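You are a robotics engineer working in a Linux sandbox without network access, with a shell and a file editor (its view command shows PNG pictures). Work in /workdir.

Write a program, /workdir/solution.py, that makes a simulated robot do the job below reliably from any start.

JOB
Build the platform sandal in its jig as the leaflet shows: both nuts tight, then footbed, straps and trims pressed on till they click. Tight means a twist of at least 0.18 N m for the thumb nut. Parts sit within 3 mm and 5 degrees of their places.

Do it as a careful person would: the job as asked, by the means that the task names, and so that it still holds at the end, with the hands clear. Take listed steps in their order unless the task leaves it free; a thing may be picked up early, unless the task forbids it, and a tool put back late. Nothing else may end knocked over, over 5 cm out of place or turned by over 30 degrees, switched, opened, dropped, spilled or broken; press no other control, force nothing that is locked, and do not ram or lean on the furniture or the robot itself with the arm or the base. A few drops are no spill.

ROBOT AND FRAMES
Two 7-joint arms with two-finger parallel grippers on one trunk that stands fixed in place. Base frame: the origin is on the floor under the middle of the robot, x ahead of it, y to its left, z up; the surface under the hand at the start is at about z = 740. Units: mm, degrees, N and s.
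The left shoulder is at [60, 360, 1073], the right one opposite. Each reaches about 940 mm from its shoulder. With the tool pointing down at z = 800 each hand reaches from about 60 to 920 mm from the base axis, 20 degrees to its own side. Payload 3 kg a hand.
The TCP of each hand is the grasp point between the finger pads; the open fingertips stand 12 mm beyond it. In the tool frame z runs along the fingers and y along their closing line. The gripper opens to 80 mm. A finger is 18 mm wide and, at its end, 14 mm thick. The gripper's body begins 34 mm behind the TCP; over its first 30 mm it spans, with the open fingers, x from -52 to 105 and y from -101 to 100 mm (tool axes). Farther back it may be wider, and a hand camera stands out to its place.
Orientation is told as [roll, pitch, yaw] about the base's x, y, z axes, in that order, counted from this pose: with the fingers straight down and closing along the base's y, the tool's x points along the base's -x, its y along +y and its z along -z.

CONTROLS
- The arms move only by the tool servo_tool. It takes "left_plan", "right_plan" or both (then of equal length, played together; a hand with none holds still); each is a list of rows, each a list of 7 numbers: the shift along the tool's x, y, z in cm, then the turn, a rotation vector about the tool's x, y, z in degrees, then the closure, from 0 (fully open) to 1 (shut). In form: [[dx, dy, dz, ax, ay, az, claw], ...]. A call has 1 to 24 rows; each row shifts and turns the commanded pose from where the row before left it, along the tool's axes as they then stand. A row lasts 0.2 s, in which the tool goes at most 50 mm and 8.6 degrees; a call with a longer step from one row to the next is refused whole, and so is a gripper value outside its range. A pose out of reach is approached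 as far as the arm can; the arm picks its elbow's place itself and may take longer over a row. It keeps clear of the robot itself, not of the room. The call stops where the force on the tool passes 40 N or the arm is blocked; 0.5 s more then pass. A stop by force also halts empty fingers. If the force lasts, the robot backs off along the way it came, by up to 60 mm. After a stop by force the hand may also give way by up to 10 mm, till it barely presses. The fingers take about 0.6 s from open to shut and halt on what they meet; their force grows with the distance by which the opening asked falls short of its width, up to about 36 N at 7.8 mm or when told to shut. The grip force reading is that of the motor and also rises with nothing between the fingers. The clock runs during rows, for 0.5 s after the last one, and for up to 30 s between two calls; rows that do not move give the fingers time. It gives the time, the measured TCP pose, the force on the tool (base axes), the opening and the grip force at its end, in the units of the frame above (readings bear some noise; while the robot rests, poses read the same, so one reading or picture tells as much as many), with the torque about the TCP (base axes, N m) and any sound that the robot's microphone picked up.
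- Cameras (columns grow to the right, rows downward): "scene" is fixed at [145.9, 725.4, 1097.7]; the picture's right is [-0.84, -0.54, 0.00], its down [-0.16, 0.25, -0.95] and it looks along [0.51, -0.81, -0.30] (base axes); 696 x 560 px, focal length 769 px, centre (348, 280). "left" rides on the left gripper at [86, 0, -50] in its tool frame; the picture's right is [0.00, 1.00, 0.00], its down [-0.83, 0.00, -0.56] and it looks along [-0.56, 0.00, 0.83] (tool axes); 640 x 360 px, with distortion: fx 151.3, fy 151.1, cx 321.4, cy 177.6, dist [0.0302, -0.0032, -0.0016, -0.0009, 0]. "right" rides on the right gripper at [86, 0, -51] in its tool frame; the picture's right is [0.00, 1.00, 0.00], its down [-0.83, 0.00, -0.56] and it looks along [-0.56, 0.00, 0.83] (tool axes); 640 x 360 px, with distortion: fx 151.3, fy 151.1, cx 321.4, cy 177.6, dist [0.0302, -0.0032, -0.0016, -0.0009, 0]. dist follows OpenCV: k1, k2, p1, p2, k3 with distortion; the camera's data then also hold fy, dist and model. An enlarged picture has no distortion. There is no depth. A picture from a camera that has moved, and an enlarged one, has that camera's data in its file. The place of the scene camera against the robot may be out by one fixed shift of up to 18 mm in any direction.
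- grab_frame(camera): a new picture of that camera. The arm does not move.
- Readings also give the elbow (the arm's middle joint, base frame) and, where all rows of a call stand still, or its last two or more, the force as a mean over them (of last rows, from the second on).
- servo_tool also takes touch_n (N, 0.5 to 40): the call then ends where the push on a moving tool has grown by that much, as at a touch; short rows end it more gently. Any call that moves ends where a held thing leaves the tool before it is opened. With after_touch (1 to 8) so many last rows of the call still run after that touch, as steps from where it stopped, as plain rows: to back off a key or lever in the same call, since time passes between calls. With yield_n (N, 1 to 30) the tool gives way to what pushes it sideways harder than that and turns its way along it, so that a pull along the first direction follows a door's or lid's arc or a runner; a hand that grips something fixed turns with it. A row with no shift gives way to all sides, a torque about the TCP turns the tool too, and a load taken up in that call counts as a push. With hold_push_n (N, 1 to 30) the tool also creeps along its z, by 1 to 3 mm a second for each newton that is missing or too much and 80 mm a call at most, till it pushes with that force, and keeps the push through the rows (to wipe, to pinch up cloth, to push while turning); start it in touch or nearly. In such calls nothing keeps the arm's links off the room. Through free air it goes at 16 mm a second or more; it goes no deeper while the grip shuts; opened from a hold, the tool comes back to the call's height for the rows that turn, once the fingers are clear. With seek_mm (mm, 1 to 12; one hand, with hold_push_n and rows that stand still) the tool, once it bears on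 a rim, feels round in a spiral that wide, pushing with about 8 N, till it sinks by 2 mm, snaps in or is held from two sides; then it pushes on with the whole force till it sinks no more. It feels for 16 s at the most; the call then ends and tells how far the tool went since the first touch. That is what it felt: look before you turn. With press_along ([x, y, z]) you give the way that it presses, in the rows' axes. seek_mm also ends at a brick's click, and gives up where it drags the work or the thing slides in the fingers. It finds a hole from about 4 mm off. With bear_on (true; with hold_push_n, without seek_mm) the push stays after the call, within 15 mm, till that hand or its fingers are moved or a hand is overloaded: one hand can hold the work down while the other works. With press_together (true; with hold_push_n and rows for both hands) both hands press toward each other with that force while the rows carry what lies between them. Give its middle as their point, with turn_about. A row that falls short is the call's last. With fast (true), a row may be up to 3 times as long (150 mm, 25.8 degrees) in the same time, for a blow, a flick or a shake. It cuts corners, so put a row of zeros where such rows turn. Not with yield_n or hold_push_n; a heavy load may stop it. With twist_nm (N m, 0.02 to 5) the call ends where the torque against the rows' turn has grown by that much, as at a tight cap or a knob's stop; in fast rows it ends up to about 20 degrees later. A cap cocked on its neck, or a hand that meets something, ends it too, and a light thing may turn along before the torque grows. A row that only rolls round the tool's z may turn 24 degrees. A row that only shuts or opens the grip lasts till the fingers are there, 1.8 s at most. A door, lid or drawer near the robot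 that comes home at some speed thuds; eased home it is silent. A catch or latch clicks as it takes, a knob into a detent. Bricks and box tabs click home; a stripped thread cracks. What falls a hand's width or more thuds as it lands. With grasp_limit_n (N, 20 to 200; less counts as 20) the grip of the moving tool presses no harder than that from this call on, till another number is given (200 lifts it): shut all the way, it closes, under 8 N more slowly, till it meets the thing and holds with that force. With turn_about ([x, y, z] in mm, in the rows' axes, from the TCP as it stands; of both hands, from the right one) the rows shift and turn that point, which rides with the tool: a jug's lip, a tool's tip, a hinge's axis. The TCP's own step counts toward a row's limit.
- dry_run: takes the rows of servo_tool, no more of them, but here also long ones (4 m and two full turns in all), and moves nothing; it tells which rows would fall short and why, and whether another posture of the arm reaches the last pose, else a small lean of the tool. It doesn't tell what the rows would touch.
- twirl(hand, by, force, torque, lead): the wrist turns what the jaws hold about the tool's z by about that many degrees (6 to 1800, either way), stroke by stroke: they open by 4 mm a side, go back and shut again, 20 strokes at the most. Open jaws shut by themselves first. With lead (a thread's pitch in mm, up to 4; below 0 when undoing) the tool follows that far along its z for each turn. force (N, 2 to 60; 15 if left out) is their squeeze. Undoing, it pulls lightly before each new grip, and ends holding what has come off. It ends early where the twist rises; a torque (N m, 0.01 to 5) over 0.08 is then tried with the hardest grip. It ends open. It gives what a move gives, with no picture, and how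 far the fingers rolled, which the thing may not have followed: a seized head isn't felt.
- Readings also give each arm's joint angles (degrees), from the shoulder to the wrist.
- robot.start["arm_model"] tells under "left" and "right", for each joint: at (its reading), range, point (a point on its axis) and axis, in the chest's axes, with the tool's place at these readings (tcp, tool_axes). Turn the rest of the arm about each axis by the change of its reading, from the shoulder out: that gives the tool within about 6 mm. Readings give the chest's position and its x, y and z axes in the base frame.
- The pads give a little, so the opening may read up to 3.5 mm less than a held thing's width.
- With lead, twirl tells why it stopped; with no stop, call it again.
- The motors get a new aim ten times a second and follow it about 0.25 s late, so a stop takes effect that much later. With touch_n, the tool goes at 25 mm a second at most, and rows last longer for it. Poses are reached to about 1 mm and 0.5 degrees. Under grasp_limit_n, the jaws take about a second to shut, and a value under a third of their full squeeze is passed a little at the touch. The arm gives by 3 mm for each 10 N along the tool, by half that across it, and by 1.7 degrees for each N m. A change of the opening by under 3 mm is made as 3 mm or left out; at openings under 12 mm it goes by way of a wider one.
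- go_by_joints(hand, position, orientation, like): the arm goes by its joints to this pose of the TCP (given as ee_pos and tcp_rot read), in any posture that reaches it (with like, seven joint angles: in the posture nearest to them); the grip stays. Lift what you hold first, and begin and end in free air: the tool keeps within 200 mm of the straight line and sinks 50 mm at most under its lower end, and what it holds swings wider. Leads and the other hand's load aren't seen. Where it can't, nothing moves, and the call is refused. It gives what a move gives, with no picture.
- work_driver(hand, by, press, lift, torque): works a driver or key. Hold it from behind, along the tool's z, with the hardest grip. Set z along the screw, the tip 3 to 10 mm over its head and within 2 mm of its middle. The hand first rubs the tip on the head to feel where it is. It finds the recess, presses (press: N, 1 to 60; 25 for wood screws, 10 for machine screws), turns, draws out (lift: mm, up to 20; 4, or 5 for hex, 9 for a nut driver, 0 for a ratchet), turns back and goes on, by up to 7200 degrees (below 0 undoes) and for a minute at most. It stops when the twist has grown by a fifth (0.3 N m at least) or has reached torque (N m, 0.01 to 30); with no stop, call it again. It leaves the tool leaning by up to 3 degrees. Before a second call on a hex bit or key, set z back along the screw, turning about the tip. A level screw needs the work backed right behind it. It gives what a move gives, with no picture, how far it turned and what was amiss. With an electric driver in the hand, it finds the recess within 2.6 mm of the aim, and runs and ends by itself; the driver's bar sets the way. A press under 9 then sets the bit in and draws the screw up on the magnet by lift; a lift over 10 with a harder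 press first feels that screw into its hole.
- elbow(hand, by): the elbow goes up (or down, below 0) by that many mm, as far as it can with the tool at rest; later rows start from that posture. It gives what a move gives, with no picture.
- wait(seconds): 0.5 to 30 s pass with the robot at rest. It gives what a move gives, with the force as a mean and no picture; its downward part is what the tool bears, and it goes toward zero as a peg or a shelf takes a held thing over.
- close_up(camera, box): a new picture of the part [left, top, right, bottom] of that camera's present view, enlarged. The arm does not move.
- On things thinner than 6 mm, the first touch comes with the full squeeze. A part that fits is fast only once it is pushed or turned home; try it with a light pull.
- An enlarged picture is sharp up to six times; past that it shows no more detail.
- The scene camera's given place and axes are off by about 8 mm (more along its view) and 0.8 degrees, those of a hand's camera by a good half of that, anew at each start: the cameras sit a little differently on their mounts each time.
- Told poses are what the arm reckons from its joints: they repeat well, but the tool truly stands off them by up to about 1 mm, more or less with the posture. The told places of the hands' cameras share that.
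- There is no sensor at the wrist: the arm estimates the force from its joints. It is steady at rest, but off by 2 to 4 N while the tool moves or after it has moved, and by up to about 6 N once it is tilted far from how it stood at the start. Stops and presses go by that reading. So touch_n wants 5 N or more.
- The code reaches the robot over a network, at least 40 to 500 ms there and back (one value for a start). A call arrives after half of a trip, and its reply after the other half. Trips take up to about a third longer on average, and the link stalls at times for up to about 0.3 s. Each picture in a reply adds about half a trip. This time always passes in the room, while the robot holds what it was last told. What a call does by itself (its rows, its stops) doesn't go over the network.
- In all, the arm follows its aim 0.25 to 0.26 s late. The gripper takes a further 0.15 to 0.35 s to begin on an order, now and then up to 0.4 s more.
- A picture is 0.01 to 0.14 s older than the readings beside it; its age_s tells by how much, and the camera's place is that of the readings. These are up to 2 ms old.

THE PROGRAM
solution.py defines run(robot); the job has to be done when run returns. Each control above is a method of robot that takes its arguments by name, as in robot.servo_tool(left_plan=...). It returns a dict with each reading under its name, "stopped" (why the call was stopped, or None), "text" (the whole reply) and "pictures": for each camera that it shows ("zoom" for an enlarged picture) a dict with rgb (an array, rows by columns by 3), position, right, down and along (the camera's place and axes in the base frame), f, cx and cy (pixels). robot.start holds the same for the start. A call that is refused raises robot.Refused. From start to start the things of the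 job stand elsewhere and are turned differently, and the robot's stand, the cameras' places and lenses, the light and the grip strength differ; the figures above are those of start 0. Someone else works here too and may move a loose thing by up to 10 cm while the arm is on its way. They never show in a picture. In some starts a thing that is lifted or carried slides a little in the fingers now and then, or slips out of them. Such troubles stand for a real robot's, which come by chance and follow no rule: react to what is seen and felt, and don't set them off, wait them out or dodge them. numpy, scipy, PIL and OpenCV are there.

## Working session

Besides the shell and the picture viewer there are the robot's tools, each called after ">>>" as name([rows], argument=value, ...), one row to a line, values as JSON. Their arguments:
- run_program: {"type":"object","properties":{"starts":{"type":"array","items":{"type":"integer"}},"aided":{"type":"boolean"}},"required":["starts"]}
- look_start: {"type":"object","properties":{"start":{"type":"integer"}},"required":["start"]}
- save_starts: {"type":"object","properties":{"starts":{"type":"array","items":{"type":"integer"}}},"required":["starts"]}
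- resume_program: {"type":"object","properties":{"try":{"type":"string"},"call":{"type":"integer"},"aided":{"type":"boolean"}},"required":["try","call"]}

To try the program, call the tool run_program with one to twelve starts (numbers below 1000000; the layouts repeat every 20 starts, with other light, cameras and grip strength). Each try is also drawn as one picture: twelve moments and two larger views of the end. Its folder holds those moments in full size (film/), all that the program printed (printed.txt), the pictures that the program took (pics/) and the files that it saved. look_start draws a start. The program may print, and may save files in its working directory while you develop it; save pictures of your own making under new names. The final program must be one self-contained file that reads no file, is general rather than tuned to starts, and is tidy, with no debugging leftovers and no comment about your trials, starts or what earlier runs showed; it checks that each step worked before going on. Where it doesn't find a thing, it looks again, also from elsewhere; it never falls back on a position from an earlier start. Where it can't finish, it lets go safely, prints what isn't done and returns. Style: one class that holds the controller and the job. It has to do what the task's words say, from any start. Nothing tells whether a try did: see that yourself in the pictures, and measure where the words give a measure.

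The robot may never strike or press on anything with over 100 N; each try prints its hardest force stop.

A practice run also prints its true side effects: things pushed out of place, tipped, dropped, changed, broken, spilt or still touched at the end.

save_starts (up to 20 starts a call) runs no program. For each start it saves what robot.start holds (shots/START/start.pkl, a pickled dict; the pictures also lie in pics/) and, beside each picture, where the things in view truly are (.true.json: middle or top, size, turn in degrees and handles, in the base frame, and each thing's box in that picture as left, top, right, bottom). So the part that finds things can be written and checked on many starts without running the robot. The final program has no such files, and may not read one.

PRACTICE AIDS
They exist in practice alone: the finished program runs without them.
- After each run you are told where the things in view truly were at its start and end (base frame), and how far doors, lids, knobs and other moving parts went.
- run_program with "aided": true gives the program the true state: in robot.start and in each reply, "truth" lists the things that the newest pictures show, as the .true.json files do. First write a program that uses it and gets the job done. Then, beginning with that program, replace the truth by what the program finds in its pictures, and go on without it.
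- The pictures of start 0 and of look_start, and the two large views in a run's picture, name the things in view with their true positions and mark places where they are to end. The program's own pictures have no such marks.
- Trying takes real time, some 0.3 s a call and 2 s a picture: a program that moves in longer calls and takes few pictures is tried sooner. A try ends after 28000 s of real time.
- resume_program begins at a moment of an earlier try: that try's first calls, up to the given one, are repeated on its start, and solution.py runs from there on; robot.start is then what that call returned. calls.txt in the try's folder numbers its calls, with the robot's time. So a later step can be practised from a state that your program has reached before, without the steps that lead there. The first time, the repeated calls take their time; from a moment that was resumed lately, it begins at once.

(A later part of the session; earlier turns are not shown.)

View /workdir/runs/020_start2/film.png

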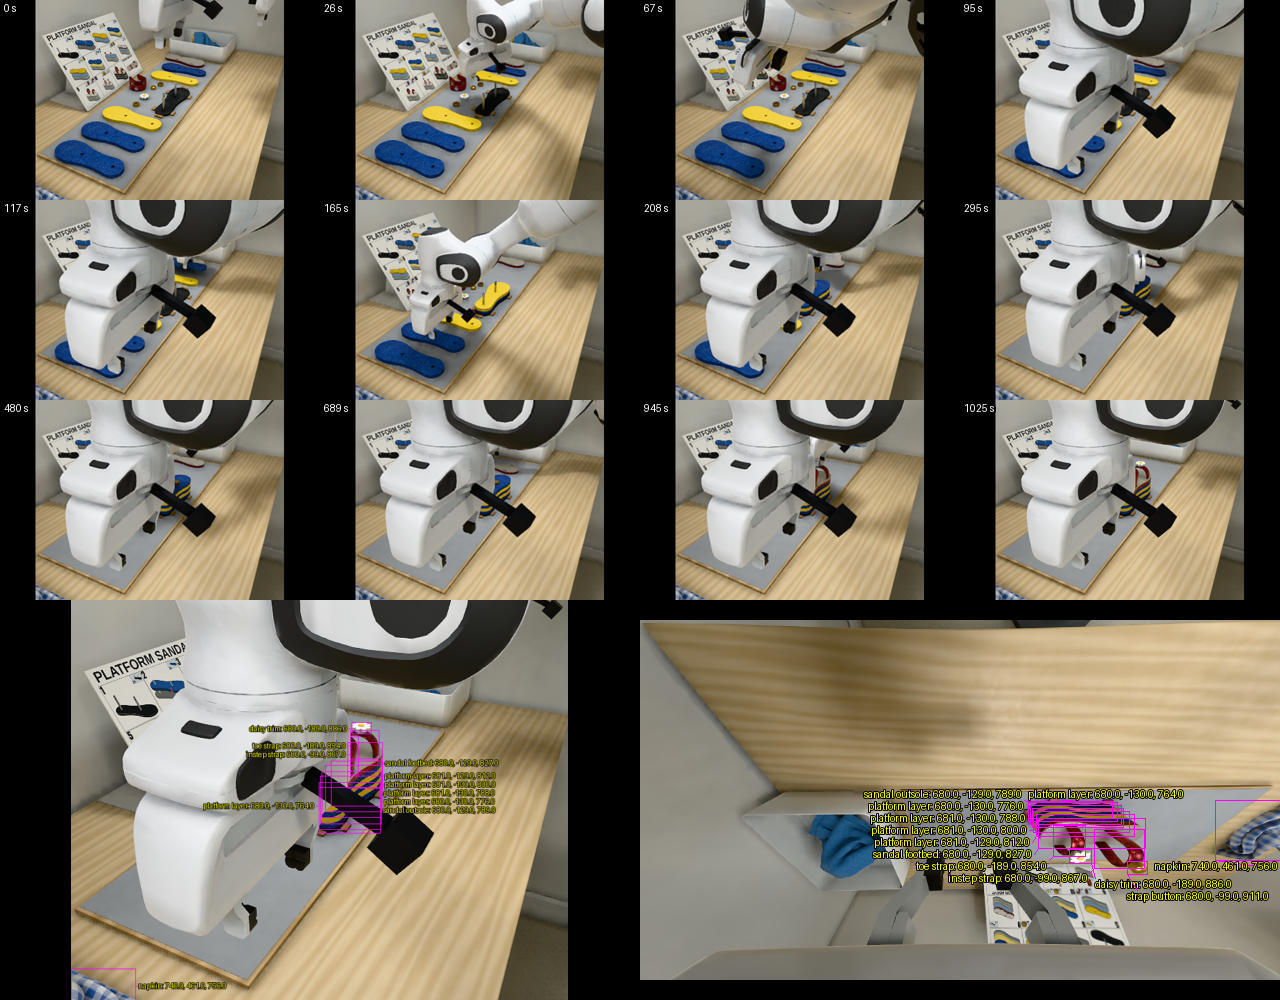

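```bash
cd /workdir; sed -n '/STEP 7/,$p' runs/020_start2/notes.txt | cut -c1-150 | cut -d' ' -f1,3- | grep -v "feel 10"; echo; sed -n '/STEP 5/,$p' runs/020_start0/notes.txt | cut -c1-250 | cut -d' ' -f1,3- | grep -v "feel 10"
```

```text
268 STEP 7 footbed
271   inspect [0.8, 0.81] [ 1.1 -0.5  0.6] [-0.5  0.5 -0.1]
273   inspect [0.81, 0.78] [-0.3 -1.1  0.4] [-0.1 -0.  -0. ]
274 drag footbed right
275   feel 5 True [0.6 0.6 3.9] [-0.5, -0.3, -1.8] None
278   inspect [0.27, 0.79] [ 0.5 10.8 -1. ] [-0.2  0.1 -0. ]
281   inspect [0.93, 0.92] [-0.9  0.   0.5] [-0.1 -0.2  0.2]
283   inspect [0.92, 0.91] [0.  0.5 0. ] [-0.1 -0.1 -0.1]
284 take footbed right w 57 [ 826. -443.  766.   -0.    0.   -6.] cost 3.3
287   load q0.86 [-0.6  0.7 -0.4] [-0.1 -0.  -0.2] gap 55.4
289   load q0.83 [ 0.1  0.2 -0. ] [ 0.3 -0.1  0. ] gap 55.4
291   feel 6 True [-0.5  0.1  4.1] [-0.7, -0.1, -1.1] None
291    lower True [-0.5  0.1  2.1]  the force on the tool changed by as much as was asked; the 
292    press 12 -0.20000000000004547 [-5.1, -0.9, 10.3] None
293    press 20 -1.3999999999999773 [-9.3, -4.2, 20.5] snap
299   sight footbed q0.93 [ 0.2 -0.1  0.1] [ 0.  -0.1  0. ]
299 STEP 8 toe strap
302   inspect [0.7, 0.56, 0.4] [1.9 1.1 0. ] [-2.3  1.1 -0.4]
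304   inspect [0.23, 0.63, 0.33] [-7.9 26.6 -2.6] [1.1 0.  2.3]
308   inspect [0.71, 0.49, 0.3] [1.2 1.1 2.2] [-1.4 -0.3 -2. ]
310   inspect [0.61, 0.46, 0.31] [ 0.1 -1.6 -0.2] [ 0.1 -0.1  0.2]
311 take toe strap right w 10.5 [ 838. -106.  768.    5.  -18.  201.] cost 17.2
314   load q0.70 [-0.2  0.2 -1.4] [-0.9  1.9 -0.2] gap 10.8
314 set_down [ 873.6 -345.1  762.5]
317   feel 6 True [ 1.2 -0.1  2.2] [-0.6, -1.2, -1.1] None
323   inspect [0.72, 0.47, 0.22] [-1.2 -0.1  3.1] [-0.2 -2.9 -1.4]
325   inspect [0.58, 0.57, 0.22] [-1.   0.1 -1.7] [-0.   4.  -0.2]
326 take toe strap right w 69.99977658793351 [ 844. -344.  768.   -1.  -44.  179.] cost 8.9
329   load q0.75 [1.5 0.5 0.1] [-0.2 -0.5 -0.2] gap 68.8
331   sight footbed q0.83 [-0.8 -0.1 -0.4] [-0.  -0.1 -0.2]
333   load q0.78 [-0.   0.2  0.1] [ 0.1 -0.1  0.3] gap 68.8
335   feel 6 True [ 0.2 -0.3  5.4] [-0.8, 1.2, 0.7] None
335    lower True [ 0.2 -0.3  3.4]  the force on the tool changed by as much as was asked; the 
336    press 12 -0.8999999999999773 [-3.8, 1.0, 13.3] None
337    press 20 -2.0 [-5.1, 1.6, 20.1] snap
343   sight footbed q0.74 [-0.4 -0.1  0.3] [ 0.4 -0.3  0.1]
344   sight toe strap q0.82 [-0.1  0.5  2.1] [ 0.1 -0.2 -0.4]
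344 STEP 9 instep strap
350   inspect [0.43, 0.75, 0.33] [2.4 3.1 4.7] [-0.5 -2.3  1.3]
356   inspect [0.74, 0.37, 0.26] [-0.  -1.5  0. ] [-0.2 -0.3 -0.2]
358   inspect [0.78, 0.22, 0.35] [ 0.2  0.5 -0.2] [ 0.6 -0.   0.2]
359 take instep strap right w 10.5 [ 845. -190.  769.   19.  -10.   64.] cost 15.3
362   load q0.57 [-0.1  0.5  0.8] [-0.1 -0.3 -1.1] gap 11.5
362 set_down [706.3  84.7 762.5]
364   feel 6 True [ 1.3 -0.3  2.4] [-0.3, 0.0, -0.4] None
371   inspect [0.49, 0.64, 0.27] [-3.  -3.1  1. ] [-0.5 -2.1 -0.4]
373   inspect [0.72, 0.49, 0.27] [-0.5 -0.4 -1.6] [0.2 3.5 0.3]
374 take instep strap left w 54.90333706689559 [ 649.   81.  767.   -0.  -44. -180.] cost 5.1
377   load q0.78 [-0.2 -0.1  0.4] [ 0.5  0.7 -0. ] gap 55.1
379   sight footbed q0.77 [-0.6  0.  -0.9] [ 0.  -0.  -0.2]
381   load q0.77 [ 0.3  0.1 -0. ] [0.2 0.2 0.1] gap 55.1
383   feel 6 True [ 0.1 -0.4 11. ] [0.5, -0.8, -2.5] None
384    lower False [-1.7  1.5  2.4] 
387   sight footbed q0.76 [-1.3  0.4 -0.9] [-0.  -0.   0.3]
389   load q0.78 [-0.2  0.  -0.1] [-0.3 -2.5  0. ] gap 55.1
391   feel 6 True [ 0.4 -0.2  5.5] [-1.1, 1.2, -0.1] None
391    lower True [ 0.4 -0.2  3.5] the force on the tool changed by as much as was asked; the c
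392    press 12 -0.2999999999999545 [-2.8, 0.0, 12.1] None
393    press 20 -1.1999999999999318 [-4.5, 1.2, 20.7] snap
399   sight footbed q0.59 [-1.  -0.5 -2. ] [0.1 0.1 0.4]
400   sight instep strap q0.61 [ 0.9 -1.   0.2] [-0.6 -0.8 -0. ]
400 STEP 10 daisy
404   inspect [0.8, 0.8] [ 1.9 -0.8  0.3] [-0.  -0.   0.2]
406   inspect [0.8, 0.79] [ 0.4 -0.3  0.1] [ 0.1  0.  -0.1]
407 take daisy right w 37.64192464409748 [ 792. -102.  766.    0.   -0.  180.] cost 3.4
410   load q0.69 [ 0.7  0.8 -0. ] [0.2 0.1 0.3] gap 36.7
413   sight toe strap q0.56 [1.1 0.9 0.3] [-0.9 -0.4 -0.5]
415   load q0.65 [-0.5  0.1  0.4] [-0.  -0.1 -0. ] gap 36.7
417   feel 6 True [-0.   0.4  7.4] [0.1, -0.2, -1.3] None
418    lower False [-2.5  0.3  1.4] 
421   sight toe strap q0.57 [1.2 1.2 0.1] [-0.2 -0.5 -0.2]
423   load q0.63 [-0.3  0.   0. ] [-0.  0. -0.] gap 36.7
425   feel 6 True [-0.3  0.4  7.2] [0.1, 0.0, -1.6] None
426    lower False [-3.1 -1.4  1.1] 
429   sight toe strap q0.50 [0.9 1.  0.4] [-0.2  0.1 -0.2]
431   load q0.64 [-0.1 -0.  -0. ] [ 0.1  0.1 -0.1] gap 36.7
433   feel 6 True [ 0.7 -0.4  6.5] [-0.9, -0.6, -1.8] None
434    lower False [-4.5 -1.9  0.5] 
437   sight toe strap q0.63 [ 0.7  0.7 -0. ] [-0.1 -0.7 -0.2]
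439   load q0.62 [-0.1  0.  -0.1] [-0.   0.4 -0.1] gap 36.7
441   feel 6 True [ 0.1 -0.   6.5] [-0.2, -0.3, -0.3] None
442    lower True [-6.5 -3.1  1.2]  it sank and bears again, or is held from two sides; the com
443    press 12 -1.1999999999999318 [-0.2, 1.8, 13.3] None
444    press 20 -1.8999999999999773 [-3.1, 1.4, 19.7] snap
450   sight footbed q0.52 [-0.3  0.9 -0.5] [ 0.1  0.3 -0.7]
451   sight daisy q0.77 [-0.1  1.1  1.1] [-0.2 -0.  -0.4]
451 STEP 11 button
454   inspect [0.87, 0.87] [ 2.1 -0.3 -0.1] [-0.   0.  -0.2]
456   inspect [0.87, 0.89] [-0.3 -0.9 -0. ] [-0.   0.  -0.3]
457 take button right w 22.0 [ 796. -188.  764.   -0.   -0.  164.] cost 4.0
460   load q0.59 [ 0.5  0.4 -1. ] [-0.3 -3.4 -0. ] gap 20.9
462   sight instep strap q0.65 [0.9 1.1 0.1] [ 0.2 -0.4 -0.2]
464   load q0.89 [ 0.3  0.3 -0.1] [-0.2 -0.6  0. ] gap 20.9
466   feel 6 True [0.6 0.  6.8] [-0.7, -0.2, -0.5] None
467    lower True [-0.1 -0.4  0.6]  it sank and bears again, or is held from two sides; the com
473   sight footbed q0.66 [ 1.4 -0.8 -1.5] [-0.1  0.1  0.1]
474   sight button q0.83 [-0.8  0.7  0.7] [-0.   0.2 -1.1]

196 STEP 5 nut
200   inspect [0.91, 0.92] [ 0.8 -0.1  0.2] [0.1 0.2 0.1]
202   inspect [0.91, 0.9] [ 0.3 -0.   0.4] [ 0.1  0.3 -0.3]
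203 take nut right w 26.0 [ 690. -170.  764.    0.    0.  150.] cost 7.7
206   load q0.94 [0.6 0.3 0.1] [-0.2 -0.1  0.2] gap 23.6
208   sight blue layer q0.73 [ 0.1  0.3 -0.3] [-0.   0.  -0.2]
210   load q0.93 [0.  0.1 0. ] [-0.1  0.7  0.2] gap 23.6
212   feel 6 True [-0.5  0.3 10.8] [0.3, -0.3, -0.5] None
213    lower True [-0.6 -0.8  8.4]  it sank and bears again, or is held from two sides; the com
214    twirl  [ 579.2 -101.5  834.9]
215    twirl  [ 579.2 -102.1  831.8]
216    twirl the twist at the wrist rose to the torque asked for [ 579.1 -101.7  831. ]
237    twists [0.0, 0.08, 0.01, 0.05, -0.06, -0.18, -0.06, 0.16, 0.33, 0.39, 0.4, 0.25, 0.17, 0.19, -0.04, 0.08, 0.01, 0.08, -0.17, -0.22]
243   sight blue layer q0.67 [0.2 0.5 0.2] [ 0.   0.6 -0.7]
244   sight nut q0.91 [-1.4 -0.5  1.4] [-0.4 -0.7 -1.4]
244 STEP 6 nut
248   inspect [0.9, 0.89] [0.2 0.1 0.3] [-0.2 -0.1  0.1]
250   inspect [0.91, 0.89] [-0.3  0.4  0.4] [-0.2 -0.1  0. ]
251 take nut left w 26.0 [689.  10. 764.  -1.  -0. -30.] cost 7.8
254   load q0.90 [-0.6  0.3 -0.1] [-0.1  1.1  0.2] gap 23.6
256   sight blue layer q0.72 [-0.1 -1.5 -0.8] [-0. -0.  0.]
258   load q0.92 [ 0.9  0.1 -0.6] [0.1 0.4 0.2] gap 23.6
258 RECOVER ['work', 'carry_out', 'carry_out', 'lower'] the nut has slid too far in the fingers
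259 set_down [563.9 134.8 749.3]
261   feel 6 True [ 1.  -0.3  2.2] [-1.3, -1.9, 1.9] None
307 survey [('but', 653, -297, 754, 0.84), ('nut', 564, 133, 754, 0.83), ('dai', 688, -52, 756, 0.79), ('foo', 654, -478, 759, 0.69), ('ins', 770, -100, 764, 0.68), ('toe', 766, -47, 762, 0.42)]
307 STEP 6 nut
312   inspect [0.88, 0.87] [1.1 0.1 0. ] [-0.2 -0.1 -2.7]
314   inspect [0.89, 0.89] [-0.3 -0.7  0.4] [-0.4 -0.  -0.6]
315 take nut left w 26.0 [565. 132. 764.  -0.   0. -96.] cost 7.6
318   load q0.88 [-0.4  0.3 -0.8] [0.  0.2 0.2] gap 23.6
320   sight blue layer q0.74 [ 0.  -1.1 -0.7] [-0.  -0.   0.1]
322   load q0.91 [ 1.   0.1 -0.6] [0.  0.5 0.2] gap 23.6
322 RECOVER ['work', 'carry_out', 'carry_out', 'lower'] the nut has slid too far in the fingers
357 survey [('foo', 654, -479, 758, 0.86), ('dai', 688, -51, 756, 0.78), ('but', 653, -297, 755, 0.69), ('ins', 772, -99, 762, 0.65), ('toe', 796, -20, 763, 0.5), ('nut', 815, -81, 744, 0.37)]
357 STEP 6 nut
362   inspect [0.78, 0.78] [ 1.5 -0.7  0.2] [ 0.  -0.  -0.1]
364   inspect [0.75, 0.74] [ 0.7 -0.6  0.5] [-0.1  0.   0.1]
365 take daisy left w 37.64192464409748 [ 690.  -53.  766.   -0.    0. -150.] cost 5.6
368   load q0.62 [ 1.   0.2 -0.4] [-1.2 -0.1 -0.7] gap 35.7
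368 set_down [653.9 135.  749.3]
370   feel 6 True [-0.3 -0.1  1.6] [-1.0, -1.6, 3.2] None
376   inspect [0.68, 0.67, 0.35] [2.  0.6 0.4] [-0.  -1.4 -0.1]
378   inspect [0.69, 0.71, 0.24] [-0.2  0.4  0.5] [0.  0.6 0. ]
379 take instep strap right w 3 [ 767. -122.  769.    0.   -0.  -14.] cost 9.6
382   load q0.80 [ 0.3  0.2 -0.2] [-0.1  0.3  1.3] gap 3.4
382 set_down [ 744.6 -253.1  761.8]
384   feel 6 True [-0.2 -0.2  2.2] [1.2, -1.6, 0.3] None
390   inspect [0.73, 0.67, 0.35] [-1.4 -1.2 -2.4] [ 0.8  3.2 -2.2]
392   inspect [0.79, 0.78, 0.33] [-0.1 -0.2  0.6] [ 0.   0.9 -0.1]
393 take toe strap left w 69.99977658793351 [798. -21. 769.  -1. -14.  -4.] cost 10.7
396   load q0.84 [1.2 0.3 0.8] [ 0.  -0.6  0.1] gap 69.2
396 set_down [772.5 135.2 761.8]
398   feel 6 False [ 0.3 -0.7  2.3] [-0.5, -1.4, 2.2] None
404   inspect [0.15, 0.23] [0. 0. 0.] [0. 0. 0.]
404 RECOVER ['shift', 'reach_for', 'inspect', 'inspect'] the nut is not where it was
447 survey [('foo', 655, -478, 758, 0.8), ('dai', 653, 134, 756, 0.77), ('but', 654, -296, 754, 0.7), ('toe', 745, 135, 761, 0.57), ('ins', 744, -296, 761, 0.53)]
```

```bash
cd /workdir && ls && ls dev runs | head -80 && wc -l src/* && cat src/a_shapes.py
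```

```text
__pycache__
dev
last.py
lay.py
mont.py
pics
runs
shots
solution.py
src
start0
dev:
all20.sh
base0.py
build.sh
cal1.pkl
cal1.py
env.py
exp1.py
fake.py
fitstrap.py
full.py
hb.py
off.py
outline_pts.npy
res.py
shp.py
shp2.py
shp3.py
shp4.py
sub.py
t1.py
t2.py
t3.py
t4.py
vt.py
why.py
wrap.py

runs:
002_start1
003_start0
004_start0
005_start3
005_start4
006_start0
007_start10
008_start10
009_start10
010_start10
011_start0
011_start15
011_start19
011_start2
011_start5
011_start9
012_start0
013_start15
013_start19
013_start2
013_start5
013_start9
014_start0
015_start0
016_start0
017_start0
018_start0
019_start0
020_start0
020_start10
020_start2
  308 src/a_shapes.py
  143 src/b_robot.py
  157 src/c_vision.py
   70 src/d_find.py
  170 src/e_scan.py
  176 src/f_plan.py
  278 src/g_job.py
 1302 total
"""Builds the platform sandal of the leaflet with two arms and their hand cameras.

Units are mm, degrees and N.  A pose is a 4 x 4 matrix in the base frame.  A part's own frame has
its origin in the middle of its underside and z up; a sole's x points to its toe.
"""
import itertools
from collections import namedtuple
from types import SimpleNamespace

import cv2
import numpy as np
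from scipy import ndimage
from scipy.interpolate import CubicSpline
from scipy.spatial.transform import Rotation

# The kit.
SOLE_HALF = [(-112, 0), (-110.4, 10), (-104.7, 20), (-96, 27.1), (-84, 30.9), (-72, 31), (-54, 29.4),
             (-30, 28), (-6, 29.7), (12, 32.6), (30, 37), (45, 40.2), (60, 41.1), (78, 39.2),
             (90, 34.7), (102, 24.9), (108.3, 15.5), (112, 0)]
OUTSOLE, LAYER, FOOTBED, NUT = 8.0, 12.0, 16.0, 10.0        # thicknesses
STUDS, STUD_TOP, PITCH = (22.0, -82.0), 78.0, 1.25
STRAPS = {      # where its slots lie, the height to hold it at, and half of its middle line
    "toe strap": SimpleNamespace(slot=60.0, hold=23.5, half=[
        (33.5, 0), (33.5, 8.3), (33, 17.9), (30.4, 29.4), (23.3, 40.3), (11.9, 46.7), (0, 48.3)]),
    "instep strap": SimpleNamespace(slot=-30.0, hold=50.0, half=[
        (21, 0), (21, 7.8), (22.5, 26.1), (25.5, 46.1), (24.9, 60.1), (16, 70.9), (0, 74.5)])}
SOLES = ("outsole", "blue layer", "yellow layer", "footbed")

# The workplace, in the outsole's axes: the board, and boxes for the jig's blocks and what lies beside the board.
BOARD_X, BOARD_Y, BOARD = (-450, 450), (-75, 225), 10.0
FIXTURES = [((-124, -15, 0), (-112, 15, 6)), ((112, -15, 0), (124, 15, 6)),
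            ((-92, 32, 0), (-68, 44, 6)), ((-92, -44, 0), (-68, -32, 6)),
            ((44, 41, 0), (68, 53, 6)), ((44, -53, 0), (68, -41, 6)),
            ((478, -160, -10), (640, 320, 85)), ((-640, -160, -10), (-510, 320, 48))]
SPARE_SPOTS = [(x, y, 0) for x in (215, 300) for y in (-15, 75, 165)] + [(x, -170, -BOARD) for x in (110, 220, 330)]
LEAFLET = ((-212, 247, -10), (212, 382, 260))       # it leans from one corner to the other

# The leaflet's steps: a part, how it is fixed, the x and z of its seat on the outsole, and how far
# above the seat it meets what guides it there.
Step = namedtuple("Step", "kind fixing x z rise")
STEPS = [*(Step(f"{colour} layer", "stack", 0, 8 + 12 * index, 70 - 12 * index)
           for index, colour in enumerate(("blue", "yellow", "blue", "yellow", "blue"))),
         Step("nut", "screw", 22, 68, 10), Step("nut", "screw", -82, 68, 10), Step("footbed", "click", 0, 69, 9),
         Step("toe strap", "click", 60, 75.5, 9), Step("instep strap", "click", -30, 75.5, 9),
         Step("daisy", "click", 60, 127.5, 6), Step("button", "click", -30, 153.5, 6)]

# Colour cues: weights of log red, green and blue that fall from a part to its surroundings.
BLUE, YELLOW, RED, DARK, LIGHT, ANY = np.array([
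    (-0.8, 0, 0.8), (0.2, 0.8, -1), (1, -1, 0), (-0.3, -0.3, -0.3), (0.3, 0.3, 0.3), (0, 0, 0)])
# What a part's middle looks like: for each cue, the values at which the part is ruled out and likely.
COLOURS = {"outsole": [(DARK, 0.3, 0.6)], "blue layer": [(BLUE, 0.2, 0.5)], "yellow layer": [(YELLOW, 0.3, 0.6)],
           "footbed": [(BLUE, 0.3, 0.1), (YELLOW, 0.6, 0.35), (DARK, 0.9, 0.6)],
           **dict.fromkeys(("nut", "button", "daisy"), [(YELLOW, 0.05, 0.3), (RED, 0.7, 0.45)])}
# How a strap can rest (a rotation vector), and after what turn it then looks the same again.
STRAP_RESTS = (((0, 90, 0), 360), ((0, 0, 0), 180), ((95, 0, 0), 360), ((135, 0, 0), 360))

# The robot.  A box is its low and its high corner; those of the palm are in the tool frame.
SIDES = {"left": 1, "right": -1}
PALM = [((-24, -101, -60), (24, 101, -34)), ((-32, -101, -108), (32, 101, -60)), ((-52, -24, -100), (-24, 24, -46)),
        ((32, -10, -108), (90, 10, -65)), ((72, -18, -90), (116, 18, -41)), ((-58, -101, -260), (90, 101, -108))]
TIP = 12.0          # how far the fingers reach beyond the tool's point
GIVE = 0.3          # mm by which the arm gives along the tool for each newton
TABLE = 740.0
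# Yaw, lean, sway and distance of the views in which a hand's camera is checked.
CALIBRATION_VIEWS = ((170, 22, 0, 280), (175, 40, -15, 180), (130, 5, 18, 200), (85, 25, -20, 170),
                     (45, 5, 15, 250), (-5, 5, -10, 180), (-60, 20, 0, 210))
# The spots over which a hand surveys its half of the board; each new survey takes the next three.
SURVEY_SPOTS = (((290, 70), (50, 70), (200, -140)), ((330, 10), (110, -20), (120, -180)),
                ((380, 110), (150, 130), (300, -120)))

UP = np.array([0.0, 0.0, 1.0])
DOWN = np.diag([-1.0, 1.0, -1.0])
CORNERS = np.array(list(itertools.product((0, 1), repeat=3)))


def turn(vector):
    """The rotation matrix of a rotation vector in degrees."""
    return Rotation.from_rotvec(vector, degrees=True).as_matrix()


def rotvec(matrix):
    return Rotation.from_matrix(matrix[:3, :3]).as_rotvec(degrees=True)


def frame(shift=(0, 0, 0), rotation=(0, 0, 0)):
    """A pose from a position and a rotation vector or matrix."""
    pose = np.eye(4)
    pose[:3, :3] = turn(rotation) if np.ndim(rotation) == 1 else rotation
    pose[:3, 3] = shift
    return pose


def inverse(pose):
    return frame(-pose[:3, :3].T @ pose[:3, 3], pose[:3, :3].T)


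def placed(pose, points):
    return np.asarray(points, float) @ pose[:3, :3].T + pose[:3, 3]


def raised(pose, height):
    return frame(pose[:3, 3] + height * UP, pose[:3, :3])


def backed(tool, distance):
    return frame(tool[:3, 3] - distance * tool[:3, 2], tool[:3, :3])


def apart(a, b):
    """The distance and the angle between two poses."""
    return np.linalg.norm(a[:3, 3] - b[:3, 3]), np.linalg.norm(rotvec(inverse(a) @ b))


def slant(pose):
    """The angle between a pose's z axis and the vertical."""
    return np.degrees(np.arccos(min(abs(pose[2, 2]), 1.0)))


def unit(vectors):
    return vectors / np.maximum(np.linalg.norm(vectors, axis=-1, keepdims=True), 1e-9)


def heading(vector):
    return np.degrees(np.arctan2(vector[1], vector[0]))


def corners(box):
    return np.asarray(box, float)[CORNERS, (0, 1, 2)]


def best_first(options):
    return sorted((option for option in options if np.isfinite(option.cost)), key=lambda option: option.cost)


def hand_boxes(gap):
    """The hand with its fingers `gap` apart."""
    fingers = [np.sort([(-wide, side * gap / 2, back), (wide, side * (gap / 2 + thick), front)], axis=0)
               for side in (1, -1) for wide, thick, back, front in ((9, 14, -10, TIP), (11, 30, -34, -10))]
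    return np.array(fingers + PALM, float)


def spaced(line, step):
    """Evenly spaced points along an open polyline."""
    way = np.r_[0, np.cumsum(np.linalg.norm(np.diff(line, axis=0), axis=1))]
    at = np.linspace(0, way[-1], int(way[-1] / step) + 2)
    return np.column_stack([np.interp(at, way, column) for column in line.T])


def smooth(knots, step, ends="not-a-knot"):
    """Evenly spaced points on the spline through the knots."""
    way = np.r_[0, np.cumsum(np.linalg.norm(np.diff(knots, axis=0), axis=1))]
    return spaced(CubicSpline(way, knots, bc_type=ends)(np.linspace(0, way[-1], 600)), step)


def ring(radius, count=24, x=0.0):
    angle = np.linspace(0, 2 * np.pi, count, endpoint=False)
    return np.column_stack([x + radius * np.cos(angle), radius * np.sin(angle)])


def oblong(x0, x1, y0, y1):
    return np.array([(x0, y0), (x1, y0), (x1, y1), (x0, y1)], float)


def grid(x, y, cell):
    return np.dstack(np.meshgrid(np.arange(*x, cell), np.arange(*y, cell), indexing="ij"))


def at_height(points, z):
    return np.concatenate([points, np.broadcast_to(z, points.shape[:-1])[..., None]], axis=-1)


def prism(outline, low, high, cue, step=2.0, top=None, axes=np.eye(3)):
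    """Samples of the edges of an upright prism over an anticlockwise outline.

    A sample has a point, a tangent, the normals of its two faces and a colour cue.  It shows where
    just one of the faces is in sight; a crease (the upper rim, if `top` gives its cue) shows always.
    """
    ahead = np.roll(outline, -1, axis=0)
    tangents = at_height(unit(ahead - outline), 0)
    walls = np.cross(tangents, UP)
    rows = []
    for a, b, tangent, wall, before in zip(outline, ahead, tangents, walls, np.roll(walls, 1, axis=0)):
        count = max(1, round(np.linalg.norm(b - a) / step))
        for point in a + (b - a) * (np.arange(count)[:, None] + 0.5) / count:
            rows.append([[*point, high], tangent, UP, wall, cue if top is None else top, top is not None])
            if low < high:
                rows.append([[*point, low], tangent, -UP, wall, cue, False])
        for z in np.arange(low + step / 2, high, step):
            rows.append([[*a, z], UP, before, wall, cue, False])
    point, tangent, one, two, cues, crease = (np.array(column) for column in zip(*rows))
    return dict(point=point @ axes, tangent=tangent @ axes, one=one @ axes, two=two @ axes, cue=cues,
                crease=crease)


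def opening(outline, z, cue):
    """The rim of a hole or slot."""
    return prism(outline[::-1], z, z, cue, 1.0, top=cue)


def shape(pieces, cloud, period, **more):
    """A part: its edges, a cloud of points on it, and the turn after which it fits its seat again."""
    edges = {key: np.concatenate([piece[key] for piece in pieces]) for key in pieces[0]}
    box = np.array([cloud.min(axis=0), cloud.max(axis=0)])
    return SimpleNamespace(**edges, cloud=cloud, box=box, middle=box.mean(axis=0), period=period, **more)


def flat_shape(pieces, outline, face, period):
    size = np.abs(outline).max()
    spots = grid((-size, size), (-size, size), 4.0).reshape(-1, 2)
    inside = spots[[cv2.pointPolygonTest(outline.astype(np.float32), spot, False) > 0 for spot in spots]]
    cloud = np.vstack([at_height(inside, face), at_height(outline, face), at_height(outline, 0)])
    return shape(pieces, cloud, period, outline=outline, size=size, face=face, skin=None)


def strap_shape(half):
    """An arch 25 wide (x) and 3 thick, with a tab at each foot and a stud on its crown."""
    half = np.array(half, float)
    line = smooth(np.vstack([half[1:], half[-2:0:-1] * (-1, 1)]), 2.5, ((1, (0, 1)), (1, (0, -1))))
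    normal = unit(np.gradient(line, axis=0))[:, ::-1] * (1, -1)
    axes = np.array([(0, 1, 0), (0, 0, 1), (1, 0, 0)], float)
    outer, inner, crown = line + 1.5 * normal, line - 1.5 * normal, half[-1, 1]
    pieces = [prism(np.vstack([outer, inner[::-1]]), -12.5, 12.5, RED, axes=axes),
              prism(ring(8.3), crown + 3.7, crown + 3.7, -RED, top=-RED)]
    cells = [(np.array([outer[i], outer[i + 1], inner[i + 1], inner[i]]), 12.5) for i in range(len(line) - 1)]
    for foot in (half[0, 0], -half[0, 0]):
        tab = oblong(foot - 1.5, foot + 1.5, 0, half[1, 1])
        pieces.append(prism(tab, -10, 10, RED, 1.0, axes=axes))
        cells.append((tab, 10))
    skin = np.array([np.vstack([at_height(cell, -w), at_height(cell, w)]) @ axes for cell, w in cells])
    outside = spaced(np.vstack([(outer[0, 0], 0), outer, (outer[-1, 0], 0)]), 3.0)
    cloud = np.vstack([at_height(outside, w) @ axes for w in np.linspace(-12.5, 12.5, 5)]
                      + [at_height(inner, w) @ axes for w in (-12.5, 12.5)] + [at_height(ring(3, 6), crown + 9)])
    return shape(pieces, cloud, 180, skin=skin, line=at_height(line, 0) @ axes, normal=at_height(normal, 0) @ axes)


def kit_shapes():
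    half = np.array(SOLE_HALF, float)
    sole = smooth(np.vstack([half * (1, -1), half[-2::-1]]), 3.0, "periodic")[:-1]
    holes = [opening(ring(4.6, 28, x), LAYER, ANY) for x in STUDS]
    slots = [opening(oblong(s.slot - 10.6, s.slot + 10.6, y - 2.4, y + 2.4), FOOTBED, LIGHT)
             for s in STRAPS.values() for y in (s.half[0][0], -s.half[0][0])]
    petal = smooth(np.array([(12, -5), (15.6, -4.4), (18.2, -2.2), (18.9, 0), (18.2, 2.2), (15.6, 4.4), (12, 5)]), 1.5)
    petals = np.vstack([petal[:-1] @ turn([0, 0, angle])[:2, :2].T for angle in range(0, 360, 45)])
    nut, button = ring(13, 12), ring(11)
    return {
        "outsole": flat_shape([prism(sole, 0, OUTSOLE, DARK, 3)], sole, OUTSOLE, 360),
        "blue layer": flat_shape([prism(sole, 0, LAYER, BLUE, 3), *holes], sole, LAYER, 360),
        "yellow layer": flat_shape([prism(sole, 0, LAYER, YELLOW, 3), *holes], sole, LAYER, 360),
        "footbed": flat_shape([prism(sole, 0, FOOTBED, RED, 3, top=ANY), *slots], sole, FOOTBED, 360),
        "nut": flat_shape([prism(nut, 0, NUT, YELLOW, 1, top=ANY), opening(ring(4.3), NUT, LIGHT)], nut, NUT, 30),
        "daisy": flat_shape([prism(petals, 7.9, 12.8, ANY, 1.5, top=ANY), prism(ring(6), 12.8, 15, YELLOW, 1.5)],
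                            petals, 12.8, 45),
        "button": flat_shape([prism(button, 0.5, 10.5, YELLOW, 1.4)], button, 10.5, 15),
        **{kind: strap_shape(strap.half) for kind, strap in STRAPS.items()}}


def grip(point, closing, approach, width, spare=12.0, final=False):
    """A way to hold a part: the tool's pose in the part's frame, and whether it will do for fitting it."""
    rotation = np.column_stack([np.cross(closing, approach), closing, approach])
    return SimpleNamespace(pose=frame(point, rotation), width=width, gap=min(width + spare, 80.0), final=final)


def flat_grips(kind, model):
    """Across a sole's waist or round a small part, with the fingertips just off the ground."""
    sole = kind in SOLES
    lift = {"daisy": 3.5, "footbed": 3.0}.get(kind, 1.7)
    grips = []
    for x, yaw, pitch in itertools.product((-30, -22, -38) if sole else (0,), range(0, 360, 180 if sole else 15),
                                           (0, 15, -15, 24, -24, 36, -36)):
        closing = turn([0, 0, yaw])[:, 1 if sole else 0]
        approach = turn(pitch * closing) @ -UP
        point = (x, 0, lift - TIP * approach[2] + 9 * np.linalg.norm(approach[:2]))
        grips.append(grip(point, closing, approach, *((57, 17) if sole else (2 * model.size, 12)),
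                          final=not pitch and (sole or yaw % model.period == 0)))
    return grips


def strap_grips(kind, model):
    """Across both legs; and, only to move the strap, by its wall or across its band."""
    x, y, _ = np.eye(3)
    grips = []
    for side in (1, -1):
        for angle, way in itertools.product((0, 15, 30, 40, 45, 50, 60, 75, 90, 105, 120), (1, -1)):
            approach = turn(way * angle * y) @ -UP
            grips.append(grip(STRAPS[kind].hold * UP - 5.5 * approach, side * y, approach, 2 * model.box[1, 1],
                              final=angle <= 50))
        for angle in (0, 20, -20, 35, -35):
            walls = [((model.line[:, 2].max() + 3.75) * UP, UP, 10.5)]
            for point, normal in zip(model.line[3:-3:4], model.normal[3:-3:4]):
                grips.append(grip(point, side * x, turn(angle * x) @ -normal, 25))
                walls += [(point, normal, 3)] * int(abs(point[1]) > 17)
            for (point, normal, width), way in itertools.product(walls, (x, -x)):
                approach = turn(angle * normal) @ way
                grips.append(grip(point - 5.5 * approach, side * normal, approach, width, 13))
    return grips


def drag_grips(model):
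    """Both fingertips on top of a sole."""
    grips = []
    for y, side, roll in itertools.product((0, 14, -14), (1, -1), (0, 12, -12, 24, -24)):
        closing = np.array([side, 0.0, 0.0])
        approach = turn(roll * closing) @ -UP
        point = np.array([5, y, model.face + 0.5 + 9 * abs(approach[1])]) - TIP * approach
        grips.append(grip(point, closing, approach, 60))
    return grips
```

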